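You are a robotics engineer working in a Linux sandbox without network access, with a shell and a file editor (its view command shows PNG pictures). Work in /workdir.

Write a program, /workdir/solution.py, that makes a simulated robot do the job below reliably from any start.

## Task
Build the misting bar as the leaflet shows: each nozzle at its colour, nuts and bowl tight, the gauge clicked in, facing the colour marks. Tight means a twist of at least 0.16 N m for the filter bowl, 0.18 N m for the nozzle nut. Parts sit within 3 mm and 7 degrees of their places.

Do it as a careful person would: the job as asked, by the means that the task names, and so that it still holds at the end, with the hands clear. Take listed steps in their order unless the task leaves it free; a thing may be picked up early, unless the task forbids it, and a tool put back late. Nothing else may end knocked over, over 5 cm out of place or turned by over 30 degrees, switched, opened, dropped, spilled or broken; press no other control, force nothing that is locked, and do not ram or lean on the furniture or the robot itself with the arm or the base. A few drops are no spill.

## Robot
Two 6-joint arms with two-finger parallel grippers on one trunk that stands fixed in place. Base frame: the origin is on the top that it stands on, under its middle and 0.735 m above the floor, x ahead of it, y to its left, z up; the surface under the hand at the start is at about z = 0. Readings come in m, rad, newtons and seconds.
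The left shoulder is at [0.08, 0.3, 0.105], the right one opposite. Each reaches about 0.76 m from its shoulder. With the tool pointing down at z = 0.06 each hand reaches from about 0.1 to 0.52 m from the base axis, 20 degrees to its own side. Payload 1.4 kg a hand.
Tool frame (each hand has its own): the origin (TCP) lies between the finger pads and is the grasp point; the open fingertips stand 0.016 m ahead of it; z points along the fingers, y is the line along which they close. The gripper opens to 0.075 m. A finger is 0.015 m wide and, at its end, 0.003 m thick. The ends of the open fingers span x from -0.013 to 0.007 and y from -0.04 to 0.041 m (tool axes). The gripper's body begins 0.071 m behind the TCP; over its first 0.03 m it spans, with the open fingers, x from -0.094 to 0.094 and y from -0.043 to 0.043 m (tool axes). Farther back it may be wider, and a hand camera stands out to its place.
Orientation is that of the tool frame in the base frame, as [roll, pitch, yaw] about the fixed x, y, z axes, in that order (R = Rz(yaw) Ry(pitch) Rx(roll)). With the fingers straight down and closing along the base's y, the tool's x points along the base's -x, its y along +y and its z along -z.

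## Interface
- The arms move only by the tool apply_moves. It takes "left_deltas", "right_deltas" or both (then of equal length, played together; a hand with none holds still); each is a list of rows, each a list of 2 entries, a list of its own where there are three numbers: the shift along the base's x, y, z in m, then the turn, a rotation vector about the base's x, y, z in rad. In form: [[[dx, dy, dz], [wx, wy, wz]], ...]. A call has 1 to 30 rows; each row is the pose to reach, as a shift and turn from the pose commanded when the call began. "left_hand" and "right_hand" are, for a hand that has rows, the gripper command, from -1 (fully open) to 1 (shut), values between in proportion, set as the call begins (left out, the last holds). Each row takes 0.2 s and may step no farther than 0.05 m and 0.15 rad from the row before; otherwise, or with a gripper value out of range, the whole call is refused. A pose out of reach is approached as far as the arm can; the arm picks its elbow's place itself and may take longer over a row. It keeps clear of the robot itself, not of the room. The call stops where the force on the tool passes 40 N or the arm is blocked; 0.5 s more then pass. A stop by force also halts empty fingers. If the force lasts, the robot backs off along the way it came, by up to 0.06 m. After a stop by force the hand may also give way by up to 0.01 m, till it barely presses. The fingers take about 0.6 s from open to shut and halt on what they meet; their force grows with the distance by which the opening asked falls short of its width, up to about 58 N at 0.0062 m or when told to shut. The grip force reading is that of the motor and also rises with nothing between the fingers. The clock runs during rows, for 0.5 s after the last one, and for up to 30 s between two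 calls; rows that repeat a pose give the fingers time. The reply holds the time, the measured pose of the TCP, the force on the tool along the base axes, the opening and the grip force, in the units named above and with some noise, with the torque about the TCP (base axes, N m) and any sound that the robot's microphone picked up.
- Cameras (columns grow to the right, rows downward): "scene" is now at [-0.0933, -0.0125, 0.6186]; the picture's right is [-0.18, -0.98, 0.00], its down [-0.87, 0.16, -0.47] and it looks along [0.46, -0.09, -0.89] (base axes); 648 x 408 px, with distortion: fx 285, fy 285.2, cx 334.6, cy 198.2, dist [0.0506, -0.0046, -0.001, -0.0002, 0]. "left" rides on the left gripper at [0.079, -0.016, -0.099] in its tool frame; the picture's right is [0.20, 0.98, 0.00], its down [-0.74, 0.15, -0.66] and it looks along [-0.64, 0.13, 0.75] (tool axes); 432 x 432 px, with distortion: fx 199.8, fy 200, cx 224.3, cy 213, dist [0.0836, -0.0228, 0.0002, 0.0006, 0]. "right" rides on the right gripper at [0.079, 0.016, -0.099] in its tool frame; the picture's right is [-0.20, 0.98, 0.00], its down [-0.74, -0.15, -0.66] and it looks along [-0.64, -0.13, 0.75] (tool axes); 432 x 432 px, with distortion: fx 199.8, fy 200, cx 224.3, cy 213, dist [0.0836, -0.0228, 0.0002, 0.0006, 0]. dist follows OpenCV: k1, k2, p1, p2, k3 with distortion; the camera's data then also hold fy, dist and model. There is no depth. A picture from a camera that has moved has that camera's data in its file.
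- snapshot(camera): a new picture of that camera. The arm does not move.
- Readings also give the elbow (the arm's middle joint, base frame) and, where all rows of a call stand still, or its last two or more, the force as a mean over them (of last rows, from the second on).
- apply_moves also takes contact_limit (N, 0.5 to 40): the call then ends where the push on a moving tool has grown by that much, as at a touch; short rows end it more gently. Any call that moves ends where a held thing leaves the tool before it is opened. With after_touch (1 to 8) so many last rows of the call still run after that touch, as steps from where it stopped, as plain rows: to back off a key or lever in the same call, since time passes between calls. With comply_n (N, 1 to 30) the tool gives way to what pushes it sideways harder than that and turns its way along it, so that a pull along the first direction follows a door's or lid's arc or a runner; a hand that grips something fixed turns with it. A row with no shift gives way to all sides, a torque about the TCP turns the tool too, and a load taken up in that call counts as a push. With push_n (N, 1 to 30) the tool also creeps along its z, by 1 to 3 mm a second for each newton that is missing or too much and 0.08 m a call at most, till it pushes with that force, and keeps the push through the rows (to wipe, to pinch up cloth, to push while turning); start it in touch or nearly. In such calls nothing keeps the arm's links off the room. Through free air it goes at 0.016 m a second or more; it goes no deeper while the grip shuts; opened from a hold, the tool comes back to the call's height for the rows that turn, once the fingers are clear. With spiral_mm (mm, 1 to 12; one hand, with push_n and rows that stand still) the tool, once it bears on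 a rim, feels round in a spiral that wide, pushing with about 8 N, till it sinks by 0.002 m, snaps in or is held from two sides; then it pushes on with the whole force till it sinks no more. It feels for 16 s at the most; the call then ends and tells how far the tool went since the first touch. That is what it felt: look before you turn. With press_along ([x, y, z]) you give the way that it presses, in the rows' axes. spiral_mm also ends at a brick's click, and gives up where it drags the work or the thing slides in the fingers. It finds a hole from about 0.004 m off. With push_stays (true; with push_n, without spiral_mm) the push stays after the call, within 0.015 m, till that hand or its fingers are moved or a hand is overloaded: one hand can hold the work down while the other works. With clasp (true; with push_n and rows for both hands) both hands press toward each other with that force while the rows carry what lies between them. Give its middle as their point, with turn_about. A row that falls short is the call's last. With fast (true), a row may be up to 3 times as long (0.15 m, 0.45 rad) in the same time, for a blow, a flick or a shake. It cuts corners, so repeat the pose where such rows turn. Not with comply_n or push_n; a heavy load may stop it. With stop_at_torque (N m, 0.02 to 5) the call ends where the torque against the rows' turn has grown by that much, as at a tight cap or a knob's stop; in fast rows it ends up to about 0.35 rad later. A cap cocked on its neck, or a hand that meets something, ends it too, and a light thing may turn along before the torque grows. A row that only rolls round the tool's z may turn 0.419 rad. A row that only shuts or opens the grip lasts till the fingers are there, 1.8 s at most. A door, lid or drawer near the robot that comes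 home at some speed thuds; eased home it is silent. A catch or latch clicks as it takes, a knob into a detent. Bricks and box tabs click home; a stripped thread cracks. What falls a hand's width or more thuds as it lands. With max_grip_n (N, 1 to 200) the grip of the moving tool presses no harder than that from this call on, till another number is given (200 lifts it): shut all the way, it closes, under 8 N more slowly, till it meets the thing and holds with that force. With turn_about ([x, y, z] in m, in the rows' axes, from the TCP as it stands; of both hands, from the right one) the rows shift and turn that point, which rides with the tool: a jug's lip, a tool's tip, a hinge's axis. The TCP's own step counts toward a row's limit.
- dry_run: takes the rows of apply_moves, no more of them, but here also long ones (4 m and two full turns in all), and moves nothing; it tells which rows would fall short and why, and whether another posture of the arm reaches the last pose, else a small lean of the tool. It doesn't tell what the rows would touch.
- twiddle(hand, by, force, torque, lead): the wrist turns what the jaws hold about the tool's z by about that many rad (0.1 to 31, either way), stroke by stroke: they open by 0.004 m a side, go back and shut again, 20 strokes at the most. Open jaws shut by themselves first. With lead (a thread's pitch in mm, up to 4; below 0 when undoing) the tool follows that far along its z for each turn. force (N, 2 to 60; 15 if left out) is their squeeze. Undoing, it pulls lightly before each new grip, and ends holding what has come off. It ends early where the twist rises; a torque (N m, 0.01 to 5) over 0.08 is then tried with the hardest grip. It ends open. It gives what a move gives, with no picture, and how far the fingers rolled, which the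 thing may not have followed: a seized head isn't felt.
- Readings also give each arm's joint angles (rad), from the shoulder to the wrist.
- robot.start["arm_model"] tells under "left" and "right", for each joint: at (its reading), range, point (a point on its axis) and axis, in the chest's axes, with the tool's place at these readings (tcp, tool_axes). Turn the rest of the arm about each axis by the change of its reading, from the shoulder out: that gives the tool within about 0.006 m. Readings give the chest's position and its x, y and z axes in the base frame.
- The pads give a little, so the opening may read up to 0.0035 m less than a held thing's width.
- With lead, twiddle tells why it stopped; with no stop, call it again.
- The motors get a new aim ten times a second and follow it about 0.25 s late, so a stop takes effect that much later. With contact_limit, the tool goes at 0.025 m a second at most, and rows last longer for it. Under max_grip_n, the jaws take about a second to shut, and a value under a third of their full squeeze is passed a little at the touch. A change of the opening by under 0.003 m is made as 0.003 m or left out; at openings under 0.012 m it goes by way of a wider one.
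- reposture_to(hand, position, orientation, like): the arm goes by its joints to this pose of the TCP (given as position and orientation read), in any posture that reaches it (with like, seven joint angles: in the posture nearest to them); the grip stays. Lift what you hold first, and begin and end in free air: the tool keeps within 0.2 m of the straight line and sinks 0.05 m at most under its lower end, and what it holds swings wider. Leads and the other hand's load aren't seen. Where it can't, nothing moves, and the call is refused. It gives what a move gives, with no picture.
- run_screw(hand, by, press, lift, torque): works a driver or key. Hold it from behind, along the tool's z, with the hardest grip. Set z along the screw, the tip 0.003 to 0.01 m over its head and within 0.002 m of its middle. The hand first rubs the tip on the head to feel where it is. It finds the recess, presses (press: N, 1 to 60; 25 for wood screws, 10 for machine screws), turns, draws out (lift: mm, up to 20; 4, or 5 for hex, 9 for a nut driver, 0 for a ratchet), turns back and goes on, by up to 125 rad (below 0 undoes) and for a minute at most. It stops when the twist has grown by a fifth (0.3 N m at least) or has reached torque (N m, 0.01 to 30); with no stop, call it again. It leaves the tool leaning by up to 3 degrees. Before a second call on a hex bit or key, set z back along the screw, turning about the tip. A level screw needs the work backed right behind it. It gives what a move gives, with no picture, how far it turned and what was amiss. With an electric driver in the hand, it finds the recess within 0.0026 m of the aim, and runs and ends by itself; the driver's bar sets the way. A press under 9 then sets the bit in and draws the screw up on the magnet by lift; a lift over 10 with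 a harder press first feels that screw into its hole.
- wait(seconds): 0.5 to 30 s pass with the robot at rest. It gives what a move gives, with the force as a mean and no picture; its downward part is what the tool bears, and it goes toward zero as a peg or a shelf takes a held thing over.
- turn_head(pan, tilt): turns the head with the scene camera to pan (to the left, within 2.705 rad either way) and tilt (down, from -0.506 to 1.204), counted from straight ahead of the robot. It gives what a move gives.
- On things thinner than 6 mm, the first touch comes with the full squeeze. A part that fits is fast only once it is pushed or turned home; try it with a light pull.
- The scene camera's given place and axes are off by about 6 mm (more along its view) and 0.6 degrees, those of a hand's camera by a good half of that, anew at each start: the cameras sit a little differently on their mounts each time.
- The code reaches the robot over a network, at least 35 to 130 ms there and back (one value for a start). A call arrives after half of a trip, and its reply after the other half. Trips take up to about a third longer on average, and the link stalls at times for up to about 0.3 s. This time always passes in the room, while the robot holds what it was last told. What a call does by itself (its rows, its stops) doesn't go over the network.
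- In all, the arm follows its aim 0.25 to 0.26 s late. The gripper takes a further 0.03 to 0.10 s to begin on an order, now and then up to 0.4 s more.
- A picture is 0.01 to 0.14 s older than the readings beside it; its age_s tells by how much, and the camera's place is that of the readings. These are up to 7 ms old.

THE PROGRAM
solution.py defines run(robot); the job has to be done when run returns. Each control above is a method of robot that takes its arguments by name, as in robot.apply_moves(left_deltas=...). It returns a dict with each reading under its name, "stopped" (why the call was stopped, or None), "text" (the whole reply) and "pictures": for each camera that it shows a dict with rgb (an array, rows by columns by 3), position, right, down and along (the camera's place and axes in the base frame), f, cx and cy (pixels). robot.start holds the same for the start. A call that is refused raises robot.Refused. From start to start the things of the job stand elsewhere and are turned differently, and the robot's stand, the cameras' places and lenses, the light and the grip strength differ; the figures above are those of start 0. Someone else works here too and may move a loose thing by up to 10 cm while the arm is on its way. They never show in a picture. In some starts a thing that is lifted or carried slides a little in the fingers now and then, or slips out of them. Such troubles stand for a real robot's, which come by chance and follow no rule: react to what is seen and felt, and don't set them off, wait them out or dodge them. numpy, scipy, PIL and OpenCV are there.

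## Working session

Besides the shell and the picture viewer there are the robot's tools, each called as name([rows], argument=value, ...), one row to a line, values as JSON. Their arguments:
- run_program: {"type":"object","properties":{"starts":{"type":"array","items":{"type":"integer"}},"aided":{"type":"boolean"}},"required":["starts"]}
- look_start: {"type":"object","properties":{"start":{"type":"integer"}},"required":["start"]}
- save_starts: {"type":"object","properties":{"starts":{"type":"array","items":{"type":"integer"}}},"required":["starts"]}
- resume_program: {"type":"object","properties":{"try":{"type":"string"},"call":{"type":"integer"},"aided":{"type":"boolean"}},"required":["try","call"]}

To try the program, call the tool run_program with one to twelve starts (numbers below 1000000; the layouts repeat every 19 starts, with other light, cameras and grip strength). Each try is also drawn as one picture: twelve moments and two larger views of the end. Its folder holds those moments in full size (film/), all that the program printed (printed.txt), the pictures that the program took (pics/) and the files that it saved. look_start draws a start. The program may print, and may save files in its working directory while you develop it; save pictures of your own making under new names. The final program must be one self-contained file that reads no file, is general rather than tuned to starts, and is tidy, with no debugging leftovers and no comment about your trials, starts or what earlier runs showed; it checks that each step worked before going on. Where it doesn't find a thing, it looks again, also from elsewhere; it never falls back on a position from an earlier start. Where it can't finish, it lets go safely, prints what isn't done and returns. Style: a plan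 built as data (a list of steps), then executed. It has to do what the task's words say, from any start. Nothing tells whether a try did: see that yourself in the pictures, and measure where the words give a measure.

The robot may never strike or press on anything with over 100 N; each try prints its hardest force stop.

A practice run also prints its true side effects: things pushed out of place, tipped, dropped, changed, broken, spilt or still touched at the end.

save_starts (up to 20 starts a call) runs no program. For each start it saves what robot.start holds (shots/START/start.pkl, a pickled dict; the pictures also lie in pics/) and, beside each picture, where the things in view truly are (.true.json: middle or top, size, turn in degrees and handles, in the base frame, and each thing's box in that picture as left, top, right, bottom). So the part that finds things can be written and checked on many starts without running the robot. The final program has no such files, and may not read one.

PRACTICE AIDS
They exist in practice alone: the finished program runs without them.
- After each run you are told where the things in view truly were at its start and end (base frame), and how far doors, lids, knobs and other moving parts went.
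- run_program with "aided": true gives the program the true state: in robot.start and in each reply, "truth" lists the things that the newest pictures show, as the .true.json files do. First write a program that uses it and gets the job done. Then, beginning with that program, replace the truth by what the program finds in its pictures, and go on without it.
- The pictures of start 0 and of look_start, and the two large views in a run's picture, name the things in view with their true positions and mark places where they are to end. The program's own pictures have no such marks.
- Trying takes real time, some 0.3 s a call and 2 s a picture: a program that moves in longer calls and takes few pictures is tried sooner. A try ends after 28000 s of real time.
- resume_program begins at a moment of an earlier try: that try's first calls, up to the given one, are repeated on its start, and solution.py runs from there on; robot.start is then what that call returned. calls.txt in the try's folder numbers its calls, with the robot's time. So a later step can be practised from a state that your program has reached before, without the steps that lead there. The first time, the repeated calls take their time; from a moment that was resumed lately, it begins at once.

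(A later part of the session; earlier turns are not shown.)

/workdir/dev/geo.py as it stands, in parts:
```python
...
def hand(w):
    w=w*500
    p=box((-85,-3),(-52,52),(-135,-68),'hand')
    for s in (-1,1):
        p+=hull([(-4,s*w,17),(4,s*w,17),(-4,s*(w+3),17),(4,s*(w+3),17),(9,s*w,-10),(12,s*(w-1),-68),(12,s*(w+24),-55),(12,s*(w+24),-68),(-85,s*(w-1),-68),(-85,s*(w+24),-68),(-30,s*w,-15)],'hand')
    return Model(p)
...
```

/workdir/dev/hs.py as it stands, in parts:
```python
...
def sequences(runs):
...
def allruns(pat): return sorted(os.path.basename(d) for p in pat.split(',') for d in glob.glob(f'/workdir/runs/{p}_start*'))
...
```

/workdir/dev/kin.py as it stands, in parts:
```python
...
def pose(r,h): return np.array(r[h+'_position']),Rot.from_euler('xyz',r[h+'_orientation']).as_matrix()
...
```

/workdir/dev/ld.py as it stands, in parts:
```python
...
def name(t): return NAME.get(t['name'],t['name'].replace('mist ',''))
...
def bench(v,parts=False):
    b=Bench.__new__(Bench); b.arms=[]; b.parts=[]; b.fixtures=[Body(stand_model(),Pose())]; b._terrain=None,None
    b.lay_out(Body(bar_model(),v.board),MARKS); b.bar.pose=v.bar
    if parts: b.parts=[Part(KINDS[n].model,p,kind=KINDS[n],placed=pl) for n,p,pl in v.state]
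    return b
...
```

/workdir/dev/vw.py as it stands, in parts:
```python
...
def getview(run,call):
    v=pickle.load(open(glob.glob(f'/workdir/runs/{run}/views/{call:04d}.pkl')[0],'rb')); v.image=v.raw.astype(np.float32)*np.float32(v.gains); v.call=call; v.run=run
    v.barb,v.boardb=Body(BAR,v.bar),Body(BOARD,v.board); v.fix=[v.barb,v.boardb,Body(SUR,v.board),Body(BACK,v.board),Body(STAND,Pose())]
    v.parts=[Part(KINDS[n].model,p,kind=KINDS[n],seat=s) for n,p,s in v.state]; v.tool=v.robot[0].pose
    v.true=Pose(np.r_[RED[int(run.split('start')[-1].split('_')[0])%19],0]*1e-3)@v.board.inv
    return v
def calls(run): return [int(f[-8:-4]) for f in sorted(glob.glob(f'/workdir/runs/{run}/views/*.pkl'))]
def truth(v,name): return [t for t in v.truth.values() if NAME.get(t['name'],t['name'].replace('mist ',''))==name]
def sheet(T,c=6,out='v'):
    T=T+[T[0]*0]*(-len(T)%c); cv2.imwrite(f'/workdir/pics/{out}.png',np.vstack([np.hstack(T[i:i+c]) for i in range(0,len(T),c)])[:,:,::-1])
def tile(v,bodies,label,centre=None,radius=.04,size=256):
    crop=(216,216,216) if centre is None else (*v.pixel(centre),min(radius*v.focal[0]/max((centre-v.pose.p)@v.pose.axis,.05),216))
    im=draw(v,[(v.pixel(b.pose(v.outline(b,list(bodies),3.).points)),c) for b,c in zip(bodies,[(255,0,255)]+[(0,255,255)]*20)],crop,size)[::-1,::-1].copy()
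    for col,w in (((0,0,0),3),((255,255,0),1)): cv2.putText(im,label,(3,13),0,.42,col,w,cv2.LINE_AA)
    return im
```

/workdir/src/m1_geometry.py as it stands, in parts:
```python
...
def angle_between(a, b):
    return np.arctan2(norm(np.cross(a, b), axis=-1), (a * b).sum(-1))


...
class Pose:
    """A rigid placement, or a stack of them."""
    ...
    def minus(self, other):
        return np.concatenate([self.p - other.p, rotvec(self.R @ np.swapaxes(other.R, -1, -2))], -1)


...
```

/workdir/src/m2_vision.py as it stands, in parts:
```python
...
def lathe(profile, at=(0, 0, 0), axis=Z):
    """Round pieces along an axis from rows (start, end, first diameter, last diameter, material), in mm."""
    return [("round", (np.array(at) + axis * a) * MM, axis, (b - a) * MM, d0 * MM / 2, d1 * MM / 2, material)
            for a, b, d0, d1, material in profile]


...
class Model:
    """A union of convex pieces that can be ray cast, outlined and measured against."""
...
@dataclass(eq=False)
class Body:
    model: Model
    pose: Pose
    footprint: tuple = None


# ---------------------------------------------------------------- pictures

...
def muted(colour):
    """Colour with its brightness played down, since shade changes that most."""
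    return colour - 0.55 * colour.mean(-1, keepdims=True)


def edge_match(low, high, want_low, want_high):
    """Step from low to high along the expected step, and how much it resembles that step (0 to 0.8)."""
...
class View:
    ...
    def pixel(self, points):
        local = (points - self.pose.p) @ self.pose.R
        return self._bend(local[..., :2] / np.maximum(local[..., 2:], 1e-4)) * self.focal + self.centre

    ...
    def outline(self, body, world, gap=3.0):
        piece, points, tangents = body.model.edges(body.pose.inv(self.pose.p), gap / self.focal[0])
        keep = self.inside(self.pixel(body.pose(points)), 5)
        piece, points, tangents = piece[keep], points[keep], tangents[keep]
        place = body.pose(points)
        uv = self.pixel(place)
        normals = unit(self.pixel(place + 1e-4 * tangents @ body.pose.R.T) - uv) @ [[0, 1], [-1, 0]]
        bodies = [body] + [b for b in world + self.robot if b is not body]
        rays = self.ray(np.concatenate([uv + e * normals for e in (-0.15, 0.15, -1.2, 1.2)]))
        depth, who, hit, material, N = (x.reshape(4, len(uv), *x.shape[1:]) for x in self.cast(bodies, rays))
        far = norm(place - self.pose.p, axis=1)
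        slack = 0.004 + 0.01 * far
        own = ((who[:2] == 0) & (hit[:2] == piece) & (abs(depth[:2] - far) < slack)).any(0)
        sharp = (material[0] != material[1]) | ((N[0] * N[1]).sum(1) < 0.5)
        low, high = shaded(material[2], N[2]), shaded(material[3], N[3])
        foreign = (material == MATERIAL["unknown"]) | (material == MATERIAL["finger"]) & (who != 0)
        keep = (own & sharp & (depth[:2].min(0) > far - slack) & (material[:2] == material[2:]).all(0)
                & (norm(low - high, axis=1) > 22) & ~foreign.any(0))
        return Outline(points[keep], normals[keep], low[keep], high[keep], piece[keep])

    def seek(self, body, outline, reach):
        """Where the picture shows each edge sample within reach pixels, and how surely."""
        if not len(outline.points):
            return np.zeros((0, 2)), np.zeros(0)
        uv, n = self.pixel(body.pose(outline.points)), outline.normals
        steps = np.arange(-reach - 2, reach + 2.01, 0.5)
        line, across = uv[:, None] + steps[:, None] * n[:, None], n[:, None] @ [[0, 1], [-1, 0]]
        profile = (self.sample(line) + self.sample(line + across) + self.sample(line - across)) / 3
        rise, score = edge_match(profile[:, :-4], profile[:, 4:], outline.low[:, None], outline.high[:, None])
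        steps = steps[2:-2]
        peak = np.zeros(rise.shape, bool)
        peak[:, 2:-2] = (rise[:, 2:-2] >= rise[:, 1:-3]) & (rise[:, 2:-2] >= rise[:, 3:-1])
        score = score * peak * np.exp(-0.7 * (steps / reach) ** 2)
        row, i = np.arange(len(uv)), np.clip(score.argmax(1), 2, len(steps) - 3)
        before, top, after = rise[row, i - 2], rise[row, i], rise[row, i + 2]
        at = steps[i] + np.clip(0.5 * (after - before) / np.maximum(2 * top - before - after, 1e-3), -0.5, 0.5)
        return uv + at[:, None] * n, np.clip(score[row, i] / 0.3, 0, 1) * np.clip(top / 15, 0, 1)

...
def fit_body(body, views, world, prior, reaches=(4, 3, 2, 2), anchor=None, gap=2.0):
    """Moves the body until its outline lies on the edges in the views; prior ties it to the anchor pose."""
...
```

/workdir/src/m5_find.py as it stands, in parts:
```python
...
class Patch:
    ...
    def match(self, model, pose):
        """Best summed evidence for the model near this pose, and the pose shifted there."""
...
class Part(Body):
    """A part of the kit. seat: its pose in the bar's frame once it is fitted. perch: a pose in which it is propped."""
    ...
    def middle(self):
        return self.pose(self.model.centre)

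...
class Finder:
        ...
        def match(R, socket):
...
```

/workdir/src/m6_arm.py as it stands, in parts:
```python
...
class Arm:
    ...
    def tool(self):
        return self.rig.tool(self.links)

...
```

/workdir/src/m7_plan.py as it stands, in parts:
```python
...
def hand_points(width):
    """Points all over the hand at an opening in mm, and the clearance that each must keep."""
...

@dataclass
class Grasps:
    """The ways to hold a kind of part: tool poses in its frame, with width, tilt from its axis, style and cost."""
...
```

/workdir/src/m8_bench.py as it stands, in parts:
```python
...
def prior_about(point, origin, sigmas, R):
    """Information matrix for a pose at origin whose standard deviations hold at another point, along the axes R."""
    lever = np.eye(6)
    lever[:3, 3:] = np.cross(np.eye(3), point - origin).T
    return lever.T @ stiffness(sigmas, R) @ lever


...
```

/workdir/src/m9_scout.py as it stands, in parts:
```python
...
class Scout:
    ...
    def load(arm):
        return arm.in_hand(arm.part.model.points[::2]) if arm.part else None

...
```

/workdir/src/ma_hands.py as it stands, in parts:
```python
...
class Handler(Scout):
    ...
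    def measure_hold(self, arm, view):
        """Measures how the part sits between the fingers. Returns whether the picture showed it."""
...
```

View /workdir/pics/v.png

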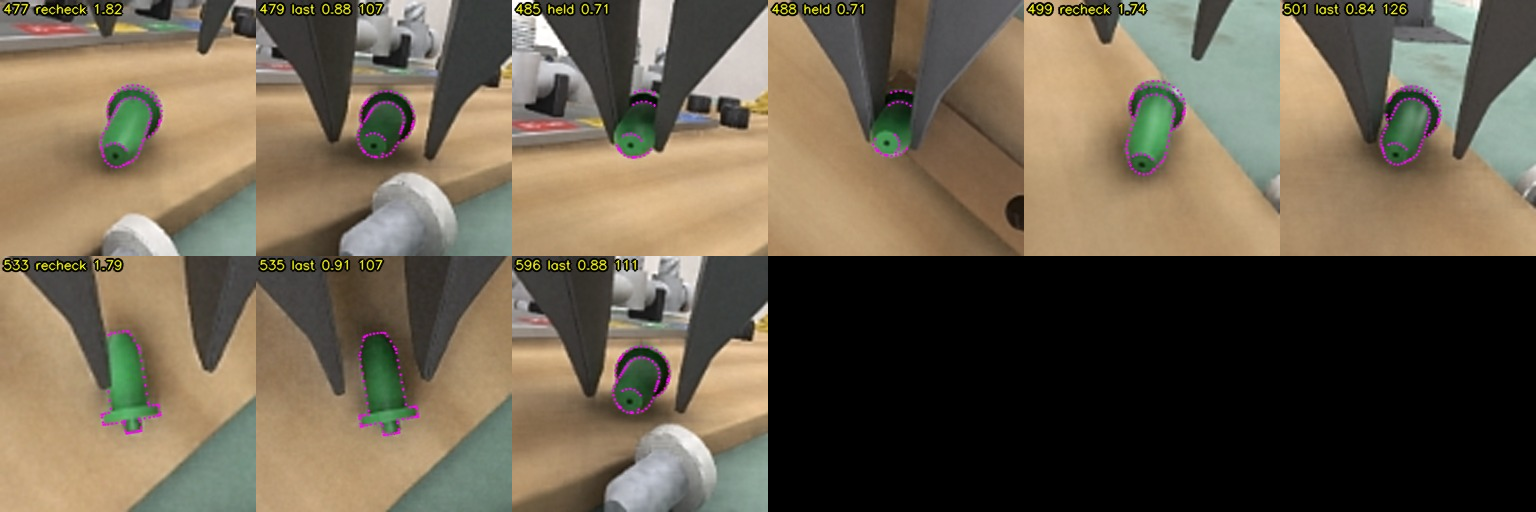

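```bash
cd /workdir && cat > dev/b5.py <<'E'
import sys; sys.path.insert(0,'/workdir/dev'); from ck import *
job=load('013_start2',542); rec=pickle.load(open('runs/013_start2/rec.pkl','rb')); arm=job.arms[1]
for r in rec:
    if 536<=r[0]<=541 or 567<=r[0]<=571:
        T=arm.rig.tool(r[3]); P,m=hand_points(24); W=T(P); i=np.argsort(W[:,2])[:6]
        print(r[0],'aim-q',(r[2]-r[3]).round(3),'F',r[4],'tool',mm(T.p),'tilt %.0f'%(angle_between(T.axis,-Z)/DEG),'ylean %.0f'%(np.arcsin(T.R[2,1])/DEG))
        if r[0] in (540,571): print([(mm(P[k]).round().tolist(),mm(W[k]).round().tolist()) for k in i]); k=np.flatnonzero(P[:,2]<-.06); k=k[W[k,2].argmin()]; print('body',mm(P[k]),mm(W[k]))
print([(p.kind.name,mm(p.middle).round().tolist()) for p in job.bench.parts if p.middle[1]<-.3])
E
python3 dev/b5.py; python3 -c "
import json
for t in json.load(open('/workdir/shots/2/'+[f for f in __import__('os').listdir('/workdir/shots/2') if f.endswith('true.json')][0])) if 0 else []: print(t)
"; ls runs/013_start2/film
```

```text
536 aim-q [-0.004  0.003  0.016 -0.019  0.011  0.002] F [-8.  -0.3 -0.1] tool [ 390.  -458.3   36.3] tilt 40 ylean 1
537 aim-q [-0.001 -0.002  0.017 -0.021  0.012 -0.001] F [-4.7 -0.2 -0.5] tool [ 390.7 -457.8   39.9] tilt 40 ylean 1
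538 aim-q [ 0.     0.009  0.015 -0.012  0.001  0.001] F [-5.6  0.3 -0.3] tool [ 390.9 -457.8   34.4] tilt 41 ylean 3
539 aim-q [ 0.     0.014  0.02  -0.02   0.001  0.002] F [-5.9 -1.3  1.3] tool [ 389.5 -457.7   29. ] tilt 41 ylean 4
540 aim-q [ 0.001  0.028  0.027 -0.028  0.001  0.001] F [-5.5 -0.7  4.8] tool [ 389.5 -457.9   28.8] tilt 41 ylean 4
[([-4.0, -15.0, 16.0], [397.0, -471.0, 13.0]), ([-4.0, -12.0, 16.0], [395.0, -470.0, 13.0]), ([-11.0, -16.0, 9.0], [404.0, -463.0, 13.0]), ([-11.0, -12.0, 9.0], [400.0, -461.0, 14.0]), ([-19.0, -17.0, 1.0], [410.0, -454.0, 14.0]), ([-19.0, -12.0, 1.0], [406.0, -452.0, 14.0])]
body [-96. -45. -70.] [ 487.9 -378.7   14.7]
541 aim-q [-0.     0.001  0.01  -0.011  0.     0.002] F [-7.  -0.2 -0.4] tool [ 390.5 -457.9   31.4] tilt 41 ylean 4
567 aim-q [-0.003  0.001  0.015 -0.02   0.014 -0.001] F [-6.4 -1.2  0.3] tool [ 373.1 -459.4   35.3] tilt 39 ylean 1
568 aim-q [-0.001  0.001  0.013 -0.018  0.012  0.001] F [-2.6 -0.7  0.1] tool [ 374.  -459.5   39.2] tilt 40 ylean 1
569 aim-q [-0.002  0.007  0.008 -0.012  0.    -0.001] F [-6.5  0.3 -0.2] tool [ 372.6 -458.7   32.2] tilt 40 ylean 3
570 aim-q [-0.001  0.014  0.025 -0.032  0.001 -0.   ] F [-5.1 -1.3  4.2] tool [ 372.1 -458.9   29.2] tilt 41 ylean 4
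571 aim-q [-0.001  0.032  0.026 -0.034  0.    -0.001] F [-5.9 -0.4  6.2] tool [ 372.  -458.9   28.9] tilt 41 ylean 4
[([-4.0, -15.0, 16.0], [380.0, -472.0, 13.0]), ([-4.0, -12.0, 16.0], [378.0, -470.0, 13.0]), ([-11.0, -16.0, 9.0], [386.0, -464.0, 14.0]), ([-11.0, -12.0, 9.0], [383.0, -462.0, 14.0]), ([-19.0, -17.0, 1.0], [393.0, -454.0, 14.0]), ([-19.0, -12.0, 1.0], [388.0, -452.0, 15.0])]
body [-96. -45. -70.] [ 468.1 -376.9   15.4]
[('red nozzle', [236.0, -394.0, 25.0]), ('nut', [258.0, -477.0, 20.0]), ('nut', [354.0, -359.0, 18.0]), ('nut', [283.0, -310.0, 20.0]), ('yellow nozzle', [222.0, -312.0, 24.0]), ('nut', [343.0, -414.0, 18.0]), ('blue nozzle', [195.0, -348.0, 33.0]), ('green nozzle', [380.0, -469.0, 16.0])]
00_0s.png
01_36s.png
02_77s.png
03_170s.png
04_241s.png
05_338s.png
06_451s.png
07_625s.png
08_814s.png
09_1008s.png
10_1182s.png
11_1319s.png
```

```bash
cd /workdir && grep -E "leg|!!!|=====|put down|gripped|recheck|tap|GONE|found|push|inspect" runs/013_start11/log.txt | awk -F'[][ ]' '$2>=130' | cut -c1-200 | sed 's/ c[0-9]*\]/]/; s/array//' | head -48
```

```text
[130 299s]   tap 0 sunk 1.2 [ 0.6  0.4 -1.2] bearing 5.3
[153 341s]   tap 1 sunk 8.2 [-3.1 -3.  -8.2] bearing 3.6
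[159 348s] inspect 0.84 [0.3 0.4 0.3] strainer [ 376.4 -163.6   73.2] tip 0 | err [ 1.4 -0.6 -0.8] tilt 0 yaw 76.0 true [ 375. -163.   74.]
[159 348s] ===== gauge clicked in, facing the marks
[159 348s] --- leg left tilt -85 style 2 (1, 0) total 5.7 [ 0.46  0.53  1.5   0.92  1.54 -0.11] (([260.1, -25.7,  19.4]), False)
[162 359s] recheck 0.54 gauge [433.6 123.3  19.3] tip 89 | err [-1.4  0.3  0.3] tilt 90 yaw -125.0 true [435. 123.  19.]
[162 359s] !!! the gauge is not where it was
[162 359s] ===== gauge clicked in, facing the marks
[164 363s] found 0.84 gauge [435.1 122.7  18.2] tip 91 | err [ 0.1 -0.3 -0.8] tilt 90 yaw -125.0 true [435. 123.  19.]
[164 363s] found 1.18 gauge [387.9 295.9  26.2] tip 68 | err [-47.1 172.9   7.2] tilt 90 yaw -125.0 true [435. 123.  19.]
[164 363s] !!! there is no way to take the gauge
[164 363s] ===== gauge clicked in, facing the marks
[166 369s] found 1.18 gauge [433.3 124.7  19.6] tip 88 | err [-1.7  1.7  0.6] tilt 90 yaw -125.0 true [435. 123.  19.]
[166 369s] --- leg left tilt -70 style 2 (0, 0) total 5.9 [ 0.44  0.32  1.81  0.6   1.49 -0.13] (([260.1, -25.7,  19.4]), False)
[168 374s] recheck 0.74 gauge [433.8 124.4  19.5] tip 89 | err [-1.2  1.4  0.5] tilt 90 yaw -125.0 true [435. 123.  19.]
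[175 388s] gripped 0.0411 0.042
[182 398s] put down 1.0 tip 89
[184 401s] --- leg left tilt -50 style 2 (0, 0) total 3.3 [ 1.09 -0.18  2.49  0.04  1.57  0.09] (([253.1, 105.8,  17.7]), True)
[186 404s] recheck 1.56 gauge [235.3   2.1  20.2] tip 91 | err [ 4.3 -3.9  1.2] tilt 90 yaw -150.0 true [231.   6.  19.]
[186 404s] !!! there is no room for the fingers at the gauge
[187 407s] ===== gauge clicked in, facing the marks
[187 407s] --- leg left tilt -50 style 2 (0, 0) total 4.8 [ 1.08 -0.18  2.51  0.02  1.55  0.11] (([253.1, 105.8,  17.7]), True)
[189 410s] recheck 1.44 gauge [233.3   4.   20.1] tip 90 | err [ 2.3 -2.   1.1] tilt 90 yaw -150.0 true [231.   6.  19.]
[189 410s] !!! there is no room for the fingers at the gauge
[190 413s] ===== gauge clicked in, facing the marks
[190 413s] --- leg left tilt -50 style 2 (0, 0) total 6.3 [ 1.09 -0.19  2.5   0.03  1.57  0.13] (([253.1, 105.8,  17.7]), True)
[192 416s] recheck 1.39 gauge [232.9   4.1  19.8] tip 90 | err [ 1.9 -1.9  0.8] tilt 90 yaw -150.0 true [231.   6.  19.]
[192 416s] !!! there is no room for the fingers at the gauge
[193 418s] ===== gauge clicked in, facing the marks
[193 418s] --- leg left tilt -90 style 2 (0, 0) total 5.3 [1.07 0.39 1.73 0.93 1.52 0.11] (([260.1, -25.7,  19.4]), False)
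[195 423s] recheck 1.18 gauge [232.6   3.8  19.2] tip 90 | err [ 1.6 -2.2  0.2] tilt 90 yaw -150.0 true [231.   6.  19.]
[201 433s] gripped 0.0411 0.042
[209 442s] put down -0.8 tip 89
[211 444s] --- leg left tilt -50 style 2 (0, 0) total 3.3 [ 1.09 -0.17  2.49  0.03  1.57  0.09] (([253.1, 105.8,  17.7]), True)
[213 448s] recheck 1.40 gauge [235.5   2.6  19.6] tip 90 | err [ 1.5 -1.4  0.6] tilt 90 yaw -151.0 true [234.   4.  19.]
[213 448s] !!! there is no room for the fingers at the gauge
[214 451s] ===== gauge clicked in, facing the marks
[214 451s] --- leg left tilt -50 style 2 (0, 0) total 4.9 [ 1.09 -0.18  2.49  0.03  1.57  0.11] (([253.1, 105.8,  17.7]), True)
[216 454s] recheck 1.40 gauge [235.7   2.6  19.5] tip 90 | err [ 1.7 -1.4  0.5] tilt 90 yaw -151.0 true [234.   4.  19.]
[216 454s] !!! there is no room for the fingers at the gauge
[217 456s] ===== gauge clicked in, facing the marks
[217 456s] --- leg left tilt -50 style 2 (0, 0) total 6.4 [ 1.08 -0.18  2.49  0.03  1.57  0.11] (([253.1, 105.8,  17.7]), True)
[219 459s] recheck 1.46 gauge [235.3   2.4  19.4] tip 90 | err [ 1.3 -1.6  0.4] tilt 90 yaw -151.0 true [234.   4.  19.]
[219 459s] !!! there is no room for the fingers at the gauge
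[220 461s] ===== gauge clicked in, facing the marks
[220 461s] --- leg left tilt -90 style 2 (0, 0) total 5.4 [1.06 0.4  1.71 0.94 1.52 0.11] (([260.1, -25.7,  19.4]), False)
[222 466s] recheck 1.09 gauge [235.4   2.3  19. ] tip 90 | err [ 1.4 -1.7  0. ] tilt 90 yaw -151.0 true [234.   4.  19.]
[228 476s] gripped 0.0411 0.042
```

```bash
cd /workdir && cat > dev/b6.py <<'E'
import sys; sys.path.insert(0,'/workdir/dev'); from hs import *
for run in allruns('012,013'):
    last=None; out=[]
    for c in calls(run):
        v=pickle.load(open(f'/workdir/runs/{run}/views/{c:04d}.pkl','rb'))
        T=truth(v,'bowl')
        if T:
            t=T[0]; p=np.array(t['centre'])
            if last is None or norm(p-last)>.004: out.append(f"{c}:{mm(p).astype(int).tolist()} t{t['tilt']} y{t['yaw']:.0f}"); last=p
    print(run,*out[:7])
E
python3 dev/b6.py
```

```text
012_start0 3:[397, 304, 33] t93 y38
012_start1 3:[395, 290, 39] t0 y-90
012_start2 3:[274, 314, 33] t93 y167 101:[261, 272, 33] t93 y-109
012_start4 3:[386, 395, 33] t93 y-32
012_start6 3:[266, 550, 33] t93 y0 102:[269, 594, 33] t93 y85
012_start7 3:[395, 240, 39] t0 y-90 141:[394, 240, 66] t0 y-90 143:[368, 24, 165] t5 y-100 146:[368, 23, 149] t2 y-100 150:[372, 22, 150] t3 y-100 153:[374, 21, 115] t2 y-100 164:[375, 20, 107] t0 y-101
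013_start0 4:[397, 304, 33] t93 y38
013_start1 4:[395, 290, 39] t0 y-90
013_start11 4:[351, 236, 33] t93 y162 91:[362, 278, 33] t93 y77
013_start15 4:[314, 373, 33] t93 y46
013_start17 4:[295, 260, 33] t93 y87 86:[282, 261, 33] t93 y170
013_start2 4:[274, 314, 33] t93 y167 95:[263, 276, 33] t93 y-109 97:[261, 272, 33] t93 y-109
013_start3 4:[301, 393, 33] t93 y-7 93:[308, 351, 33] t93 y-78
013_start4 4:[386, 395, 33] t93 y-32 91:[411, 431, 33] t93 y52 105:[410, 431, 56] t93 y52 107:[250, -9, 63] t21 y16 115:[245, 3, 39] t0 y14 149:[245, 3, 65] t0 y14 151:[367, 174, 166] t11 y10
013_start7 4:[395, 240, 39] t0 y-90 123:[394, 240, 65] t0 y-90 125:[368, 22, 164] t7 y-96 128:[368, 22, 154] t5 y-96 130:[372, 23, 154] t6 y-96 133:[374, 21, 113] t1 y-95 141:[375, 20, 107] t0 y-94
013_start9 4:[395, 240, 39] t0 y-90
```

```bash
cd /workdir && cat > dev/b7.py <<'E'
import sys; sys.path.insert(0,'/workdir/dev'); from hs import *
import re
TT=[]
for run in ['012_start2','012_start6','013_start11','013_start17','013_start2','013_start3','013_start4']:
    tm={}
    for l in open(f'runs/{run}/log.txt'):
        m=re.match(r'\[(\d+) (\d+)s',l)
        if m: tm[int(m[1])]=int(m[2])
    last=None; prev=None
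    for c in calls(run):
        v=pickle.load(open(f'/workdir/runs/{run}/views/{c:04d}.pkl','rb')); T=truth(v,'bowl')
        if T:
            p=np.array(T[0]['centre'])
            if last is not None and norm(p-last)>.01:
                print(run,'between',prev,c,'t',tm.get(prev),tm.get(c),mm(last),mm(p),T[0].get('size'))
                if run in('013_start2','013_start3','013_start17'):
                    for cc,pp in((prev,last),(c,p)): w=getview(run,cc); TT.append(tile(w,[],f'{run} {cc}',w.true.inv(pp),.09))
                break
            last=p; prev=c
sheet(TT)
E
python3 dev/b7.py; grep -E "^\[(8[0-9]|9[0-7]) " runs/013_start2/log.txt | cut -c1-150 | head -20
```

```text
012_start2 between 98 101 t 232 None [273. 312.  33.] [261. 272.  33.] [0.049, 0.049, 0.06]
012_start6 between 99 102 t 246 249 [266. 550.  33.] [269. 594.  33.] [0.049, 0.049, 0.06]
013_start11 between 85 91 t 217 224 [351. 236.  33.] [362. 278.  33.] [0.049, 0.049, 0.06]
013_start17 between 78 86 t 216 236 [295. 260.  33.] [282. 261.  33.] [0.049, 0.049, 0.06]
013_start2 between 89 95 t 235 244 [274. 314.  33.] [263. 276.  33.] [0.049, 0.049, 0.06]
013_start3 between 87 93 t 231 241 [301. 393.  33.] [308. 351.  33.] [0.049, 0.049, 0.06]
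013_start4 between 88 91 t 226 None [387. 397.  33.] [411. 431.  33.] [0.049, 0.049, 0.06]
[82 221s c51] missing ['strainer'] 0
[84 223s c51] ===== strainer in the red port
[84 223s c51] --- leg right tilt 10 style 1 (0, 0) total 0.3 [ 1.18  0.59  1.36  0.94  1.55 -0.  ] goal
[87 233s c52] cal right 0.75 510 [2.5] 10 0 
[87 233s c52] recheck 1.69 strainer [231.3  92.2  19.3] tip 1 | err [ 1.3  1.2 -0.7] tilt 0 yaw 48.0 true [230.  91.  20.]
[89 235s c52] last 0.80 strainer [230.5  92.5  19.3] tip 1 | err [ 0.5  1.5 -0.7] tilt 0 yaw 48.0 true [230.  91.  20.]
[90 239s c52]    trim [-1.4  2.1] [3, 4] [-0.6 -0. ] [-0.6 -0. ]
[92 241s c52] pick at [0.7 0.5 2.6] [-0.3  0.8  0.2]
[93 243s c52] gripped 0.0163 0.0178
[95 244s c52] held 0.63 [-1.8 -0.1 -0.2] [-0.1 -2.3 -0. ] strainer [232.2  91.5  43. ] tip 3 | err [2.2 2.5 0. ] tilt 1 yaw 47.0 true [230.  89.  43.]
[97 247s c53] held 0.58 [0.6 0.1 0.2] [-0.1  1.6  0.1] strainer [328.2 -60.7 101.2] tip 1 | err [ 2.2  2.3 -1.8] tilt 1 yaw 43.0 true [326. -63. 103.]
[97 247s c53]    sight 0.76 672 [-0.2  1.4 -0.7] [0.07 0.06 0.06]
[97 247s c53]   over [ 2.1 -4.6  0. ] turn 2.0 lean 0 tool 7
```

View /workdir/pics/v.png

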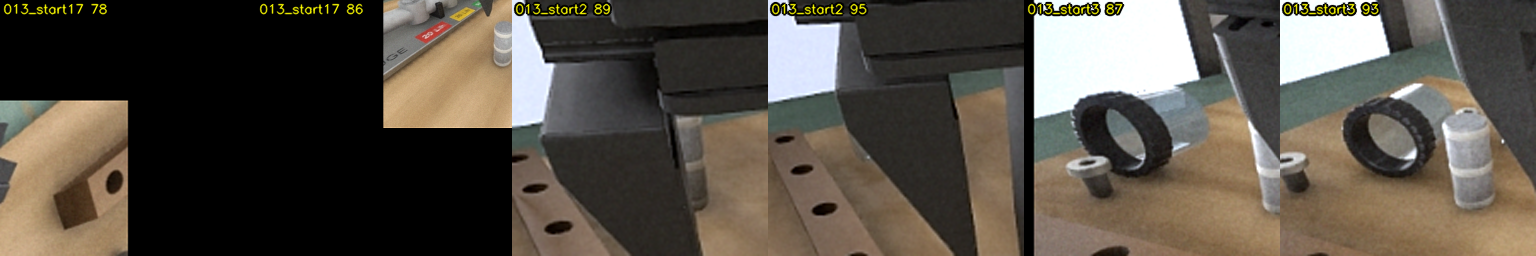

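```bash
cd /workdir && cat > dev/h1.py <<'E'
import sys; sys.path.insert(0,'/workdir/dev'); from hs import *
T=[]
for seq in sequences(allruns('012,013')):
    if seq[0].kind.name=='strainer' and len(seq)>3 and (not T or T[-1][0]!=seq[0].run):
        for v in (seq[0],seq[3]):
            T.append((v.run,tile(v,[],f'{v.run[1:]} {v.call}',(v.tool@v.held[1])(v.kind.model.centre),.024,192)))
sheet([t for _,t in T][:24],8)
E
python3 dev/h1.py
```

```text
(no output)
```

View /workdir/pics/v.png

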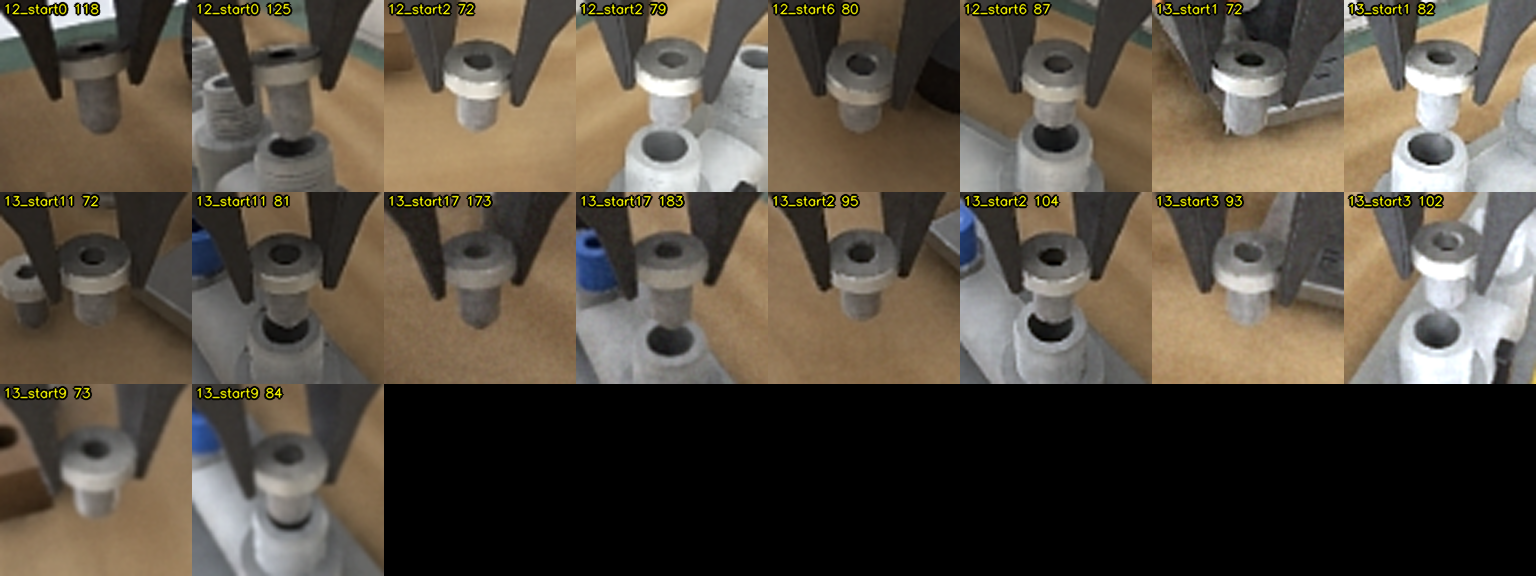

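```bash
cd /workdir && cat > dev/h2.py <<'E'
# offline test of measure_hold on the held sequences
import sys; sys.path.insert(0,'/workdir/dev'); from hs import *
import collections
class FakeArm: pass
class H(Handler):
    def __init__(s): s.bench=types.SimpleNamespace()
    check=staticmethod(lambda *a:None)
def play(seq,shift=None,at=2):
    h=H(); arm=FakeArm(); v=seq[0]; arm.part=Part(v.kind.model,Pose(),kind=v.kind); arm.in_hand=arm.as_gripped=v.held[1]; arm.known=None; arm.width=v.width; out=[]
    if hasattr(h,'take_hold'): arm.holding=v.width; h.take_hold(arm,v.held[1])
    for i,v in enumerate(seq):
        if shift is not None and i==at:
            arm.in_hand=arm.as_gripped=shift(arm.in_hand)
        arm.tool=v.tool; h.bench.world=lambda v=v:v.fix+v.parts; v.arm=arm; S.q=None; h.measure_hold(arm,v); out.append((S.q,arm.in_hand,v))
    return out
def seqs(pat,kinds=None):
    for seq in sequences(allruns(pat)):
        if len(seq)>=3 and (not kinds or any(k in seq[0].kind.name for k in kinds)): yield seq[:8]
if __name__=='__main__':
    St=collections.defaultdict(list); T=[]
    for seq in seqs(sys.argv[1],sys.argv[2].split(',') if len(sys.argv)>2 else None):
        out=play(seq); k=seq[0].kind; foot=np.array([o[1].p for o in out]); Q=np.array([o[0] for o in out])
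        terr=np.array([angle_between((v.tool@h).axis,Z)/DEG-v.tt for _,h,v in out if v.tt is not None] or [0]); spread=mm(norm(foot-np.median(foot,0),axis=1).max())
        St[k.name.split()[-1]].append((Q.min(),np.median(Q),spread,abs(terr).max()))
        if spread>1.5 or abs(terr).max()>6 or Q.min()<.42: print(seq[0].run,seq[0].call,k.name,'q',Q.round(2),'spread',spread,'terr',terr.round(0))
        i=int(Q.argmin()); T.append((Q[i],tile(out[i][2],[Body(k.model,out[i][2].tool@out[i][1])],f'{seq[0].run[1:]} {out[i][2].call} {Q[i]:.2f}',(out[i][2].tool@out[i][1])(k.model.centre),k.model.girth*1.4,192)))
    for k,a in St.items(): a=np.array(a); print(k,len(a),'minq',np.percentile(a[:,0],[0,25,50]).round(2),'medq %.2f'%np.median(a[:,1]),'spread',np.percentile(a[:,2],[50,75,100]).round(1),'tilt',np.percentile(a[:,3],[50,75,100]).round(1))
    sheet([t for _,t in sorted(T,key=lambda t:t[0])][:16],8)
E
python3 - <<'E'
import sys; sys.path.insert(0,'/workdir/dev'); from ed import sub
sub('ma',"        change = held.minus(arm.in_hand)  # dev\n","        change, S.q = held.minus(arm.in_hand), quality  # dev\n")
E
time python3 dev/h2.py 012,013
```

```text
012_start0 118 strainer q [0.56 0.7  0.51 0.55 0.55 0.61 0.65 0.65] spread 6.2 terr [ 2. -0. -0. -0. -1.  0. -3. -4.]
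012_start0 165 blue nozzle q [0.5  0.41 0.47 0.49 0.43] spread 0.3 terr [-1. -1. -0. -0.  0.]
012_start1 146 gauge q [0.62 0.84 0.94 0.89 0.93 0.86 0.96 0.96] spread 2.7 terr [-2. -4. -4. -3. -2. -3. -3. -3.]
012_start1 350 gauge q [0.73 0.86 0.98 0.86 0.86 0.98 0.92 0.92] spread 3.3 terr [-0.  1.  2.  3.  3.  4.  4.  4.]
012_start2 72 strainer q [0.54 0.51 0.44 0.47 0.46 0.47 0.48 0.57] spread 3.0 terr [ 3.  4. -4. -4. -4. -4. -4. -2.]
012_start2 133 strainer q [0.53 1.   0.58 0.58 1.  ] spread 6.6 terr [ 5. -8. -5. -5. -3.]
012_start2 217 strainer q [0.49 0.55 0.89 0.9  0.9  0.85] spread 6.3 terr [  5.   5. -14. -14. -13. -13.]
012_start6 80 strainer q [0.44 0.44 0.4  0.44 0.48 0.48 0.52 0.54] spread 3.1 terr [-0. -0. -4. -5. -1. -5. -4. -4.]
013_start0 69 gauge q [0.72 0.84 0.82 0.84 0.84] spread 1.6 terr [ 1.  0. -0. -0. -0.]
013_start1 72 strainer q [0.49 0.37 0.52 0.48 0.55] spread 1.7 terr [ 0. -0.  4.  3. -0.]
013_start1 105 strainer q [0.23 0.25 0.26 0.42 0.4  0.19 0.27] spread 6.0 terr [-14. -13. -14.   1.  19.  18.  19.]
013_start1 190 strainer q [0.46 1.   0.59 0.53 1.  ] spread 6.0 terr [ 1. -4. -2. -0.  0.]
013_start1 236 gauge q [0.86 0.94 0.95 0.86 0.9  0.9  0.96] spread 2.9 terr [-1.  3.  3.  3.  3.  3.  0.]
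013_start11 72 strainer q [0.36 0.44 0.47 0.47 0.45 0.43] spread 6.9 terr [2. 3. 1. 2. 2. 9.]
013_start11 109 strainer q [0.47 0.43 0.48 0.5  0.47 0.49 0.49 0.46] spread 7.9 terr [ 2. -0.  7.  4.  4.  4.  5. -1.]
013_start17 94 screen q [0.71 0.68 0.71 0.61 0.53 0.74 0.72 0.73] spread 0.5 terr [-177. -177. -177. -177. -177. -176. -176. -176.]
013_start17 173 strainer q [0.59 0.5  0.46 0.48 0.48 0.51 0.41] spread 0.9 terr [ 0.  1. -1. -0. -0.  1. -2.]
013_start2 95 strainer q [0.63 0.58 0.64 0.56 0.51 0.51 0.48] spread 1.6 terr [ 2. -0. -2.  2.  0.  0.  1.]
013_start2 190 strainer q [0.57 0.82 1.   1.   1.   1.   1.   1.  ] spread 6.1 terr [ 2. -2. -1. -0. -0. -1. -1. -1.]
013_start2 416 strainer q [0.54 1.   0.96 0.96 0.81 0.88 0.   0.  ] spread 8.6 terr [   4.   -5.   -6.   -6.  -17.  -29.  -96. -117.]
013_start3 93 strainer q [0.55 0.39 0.45 0.41 0.24 0.49 0.47 0.2 ] spread 13.3 terr [ 0.  1.  1. 18. 15. 34. 34. 30.]
013_start3 134 strainer q [0.34 0.41 0.32 0.35 0.49 0.51 0.42 0.44] spread 6.0 terr [-0. -0. -3. -2. 10. 15. 13. 14.]
013_start3 196 strainer q [0.51 1.   1.   1.   1.  ] spread 6.5 terr [ 2. -4. -1. -1.  1.]
013_start3 476 strainer q [0.53 1.   0.77 0.98 0.85 1.  ] spread 6.1 terr [ 2. -2.  1.  1.  1.  2.]
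013_start4 149 bowl q [0.41 0.48 0.53 0.45 0.44 0.43] spread 1.3 terr [ 1. -1. -1. -1. -1.  1.]
013_start9 73 strainer q [0.48 0.34 0.4  0.33 0.34 0.34 0.47 0.42] spread 5.3 terr [ 2. -0. 10.  8.  8.  6. 21. 24.]
013_start9 182 strainer q [0.38 0.34 0.33 0.32 0.32 0.45] spread 5.2 terr [ 2.  2. -0. -0. -0.  8.]
gauge 8 minq [0.5  0.61 0.71] medq 0.82 spread [1.5 2.8 3.3] tilt [2.4 3.5 4.1]
strainer 25 minq [0.   0.36 0.45] medq 0.56 spread [ 6.   6.3 13.3] tilt [  4.4   8.8 117.4]
nozzle 4 minq [0.41 0.45 0.57] medq 0.59 spread [0.6 0.8 1. ] tilt [1.2 1.3 1.8]
nut 4 minq [0.58 0.59 0.65] medq 0.75 spread [0.6 0.8 1.2] tilt [1.  1.2 1.7]
screen 4 minq [0.53 0.58 0.64] medq 0.75 spread [0.4 0.4 0.5] tilt [  2.1  46.  177.2]
bowl 3 minq [0.41 0.46 0.51] medq 0.63 spread [1.1 1.2 1.3] tilt [1.5 1.6 1.6]
real	0m58.240s
user	0m57.444s
sys	0m0.508s
```

```bash
cd /workdir && cat > dev/h3.py <<'E'
import sys; sys.path.insert(0,'/workdir/dev'); from h2 import *
T=[]
for a in sys.argv[1:]:
    run,c=a.split(':'); seq=[s for s in seqs(run[:3]) if s[0].run==run and s[0].call==int(c)][0] if 0 else [s for s in sequences([run]) if s[0].call==int(c)][0][:8]
    out=play(seq); k=seq[0].kind
    for q,h,v in out[:4]+out[-1:]*(4-len(out)):
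        b=Body(k.model,v.tool@h); n=len(v.outline(b,v.fix+v.parts,1.5).points)
        T.append(tile(v,[b],f'{v.run[1:]} {v.call} {q:.2f} n{n}',b.pose(k.model.centre),k.model.girth*1.6,192))
sheet(T,8)
E
python3 dev/h3.py 012_start2:133 013_start2:190 013_start3:196 013_start1:105 012_start0:118 013_start11:109 013_start9:73 013_start2:416
```

```text
(no output)
```

View /workdir/pics/v.png

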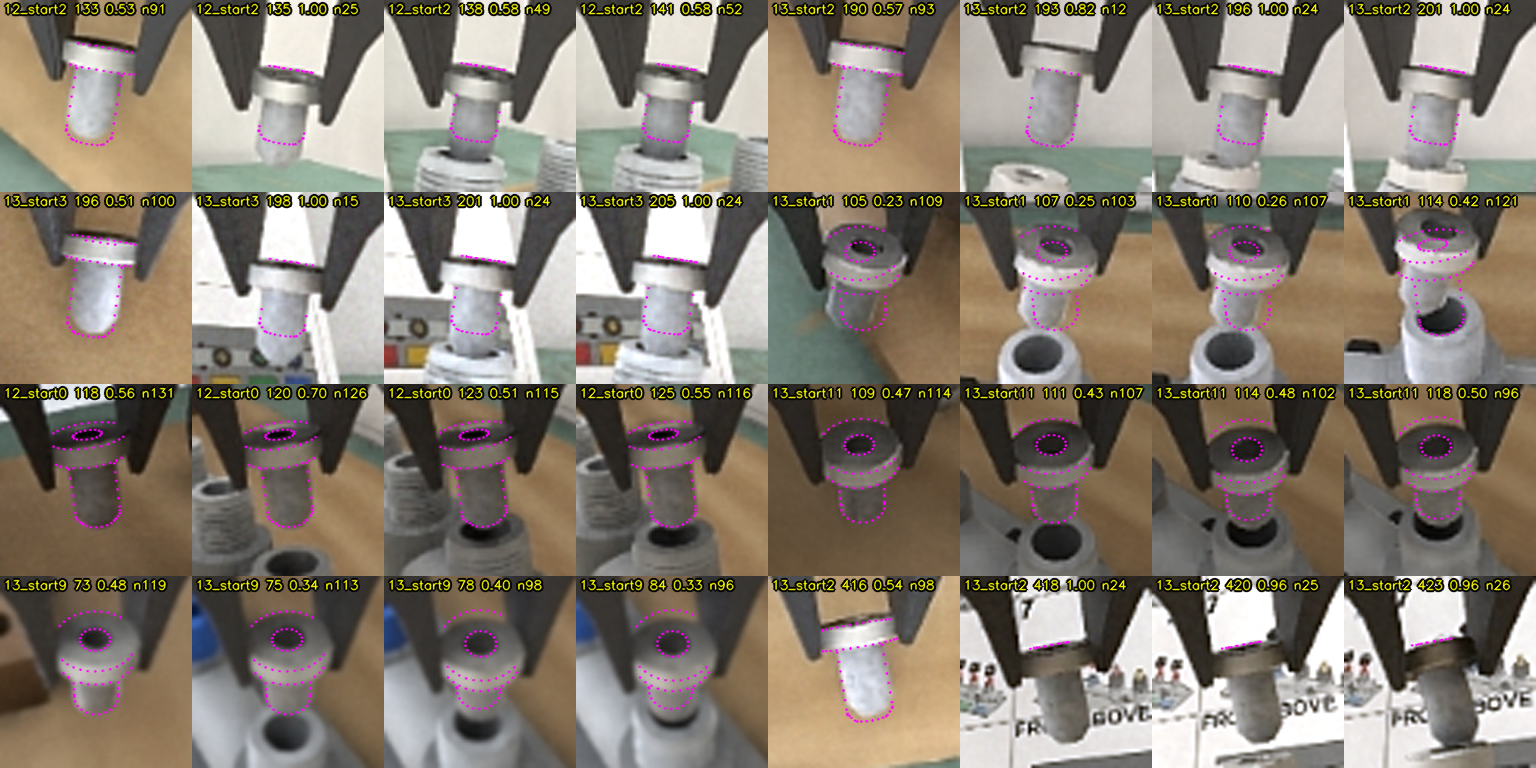

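```bash
cd /workdir && python3 - <<'E'
import sys; sys.path.insert(0,'/workdir/dev'); from ed import sub
sub('m2','''class Body:
    model: Model
    pose: Pose
    footprint: tuple = None
''','''class Body:
    """A model in its place. shadowed: whether it lies where its faces may be lit in any way, as under a hand."""
    model: Model
    pose: Pose
    footprint: tuple = None
    shadowed: bool = False
''')
sub('m2','''@dataclass
class Outline:''','''def tint(colour):
    grey = colour.mean(-1, keepdims=True)
    return (colour - grey) / (grey + 15)


def tint_match(low, high, want_low, want_high):
    """Like edge_match, but either side may be the brighter unless one is black; the tints must step as expected."""
    step, want = high - low, tint(want_high) - tint(want_low)
    rise = norm(muted(step), axis=-1)
    agree = (((tint(high) - tint(low)) * want).sum(-1) + 0.004) / (0.3 * (want**2).sum(-1) + 0.004)
    greys = want_low.mean(-1), want_high.mean(-1)
    reversed_ = (np.minimum(*greys) < 50) & (step.mean(-1) * (greys[1] - greys[0]) < 0)
    return rise, 0.8 * rise / (rise + 25) * np.clip(agree, 0, 1) * ~reversed_


@dataclass
class Outline:''')
sub('m2','''        foreign = (material == MATERIAL["unknown"]) | (material == MATERIAL["finger"]) & (who != 0)
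        keep = (own & sharp & (depth[:2].min(0) > far - slack) & (material[:2] == material[2:]).all(0)
                & (norm(low - high, axis=1) > 22) & ~foreign.any(0))
''','''        plain = (norm(low - high, axis=1) > 22) & (material != MATERIAL["unknown"]).all(0)
        keep = (own & sharp & (depth[:2].min(0) > far - slack) & (material[:2] == material[2:]).all(0)
                & (plain | body.shadowed & (who[2] != who[3])) & ((material != MATERIAL["finger"]) | (who == 0)).all(0))
''')
sub('m2','''        rise, score = edge_match(profile[:, :-4], profile[:, 4:], outline.low[:, None], outline.high[:, None])
''','''        match = tint_match if body.shadowed else edge_match
        rise, score = match(profile[:, :-4], profile[:, 4:], outline.low[:, None], outline.high[:, None])
''')
E
cat > dev/h4.py <<'E'
# strainer profile from held views
import sys; sys.path.insert(0,'/workdir/dev'); from h2 import *
V=[]
for seq in sequences(allruns('012,013')):
    if seq[0].kind is STRAINER and (seq[0].run,seq[0].call)!=('013_start1',105): V.append(seq[0])
print(len(V))
def model(L=1.5,d=7.5,D=10.3,H=16.5,T=4.2,F=17.8,b=6.5,z0=0): return Model(lathe([(z0,L,d,D,'gauze'),(L,H,D,D,'gauze'),(H,H+T,F,F,'white'),(H+T,H+T+.05,b,b,'bore')]))
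def ev(show=False,**k):
    m=model(**k); Q=[]; T=[]
    for v in V:
        b=Body(m,v.tool@v.held[1],shadowed=True); prior=prior_about(v.tool(PAD),b.pose.p,(.002,.0004,.001,.05,.12,.02),v.tool.R)
        f=fit_body(b,[v],v.fix+v.parts,prior,(4,3,2,2),None,1.5); o=v.outline(b,v.fix+v.parts,1.5); seen,w=v.seek(b,o,2); miss=((seen-v.pixel(b.pose(o.points)))*o.normals).sum(1)
        Q.append((f.quality,(w*np.exp(-miss**2/.5)).mean()))
        if show: T.append(tile(v,[b],f'{v.run[1:]} {v.call} {f.quality:.2f}',b.pose(m.centre),.02,192))
    if show: sheet(T[:24],8)
    return np.mean(Q,0).round(3)
if __name__=='__main__':
    print(ev())
    for k in eval(sys.argv[1]): print(k,ev(**k))
    ev(True,**k)
E
time python3 dev/h4.py "[dict(L=L,d=d,z0=z0) for z0 in (0,-1) for L,d in ((2.5,6),(3.5,6),(3.5,4),(2.5,4),(4.5,6))]+[dict(L=3,d=5,**{a:b}) for a,b in (('D',9.9),('D',10.7),('T',3.7),('T',4.7),('F',18.3),('F',17.3),('b',7),('b',6))]+[dict(L=3,d=5)]"
```

```text
33
[0.779 0.62 ]
{'L': 2.5, 'd': 6, 'z0': 0} [0.814 0.676]
{'L': 3.5, 'd': 6, 'z0': 0} [0.823 0.672]
{'L': 3.5, 'd': 4, 'z0': 0} [0.834 0.667]
{'L': 2.5, 'd': 4, 'z0': 0} [0.814 0.664]
{'L': 4.5, 'd': 6, 'z0': 0} [0.803 0.644]
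{'L': 2.5, 'd': 6, 'z0': -1} [0.776 0.637]
{'L': 3.5, 'd': 6, 'z0': -1} [0.78  0.628]
{'L': 3.5, 'd': 4, 'z0': -1} [0.804 0.652]
{'L': 2.5, 'd': 4, 'z0': -1} [0.811 0.663]
{'L': 4.5, 'd': 6, 'z0': -1} [0.767 0.615]
{'L': 3, 'd': 5, 'D': 9.9} [0.82  0.647]
{'L': 3, 'd': 5, 'D': 10.7} [0.819 0.664]
{'L': 3, 'd': 5, 'T': 3.7} [0.769 0.622]
{'L': 3, 'd': 5, 'T': 4.7} [0.85  0.703]
{'L': 3, 'd': 5, 'F': 18.3} [0.824 0.675]
{'L': 3, 'd': 5, 'F': 17.3} [0.833 0.659]
{'L': 3, 'd': 5, 'b': 7} [0.834 0.662]
{'L': 3, 'd': 5, 'b': 6} [0.824 0.666]
{'L': 3, 'd': 5} [0.833 0.674]
real	0m28.967s
user	0m28.381s
sys	0m0.444s
```

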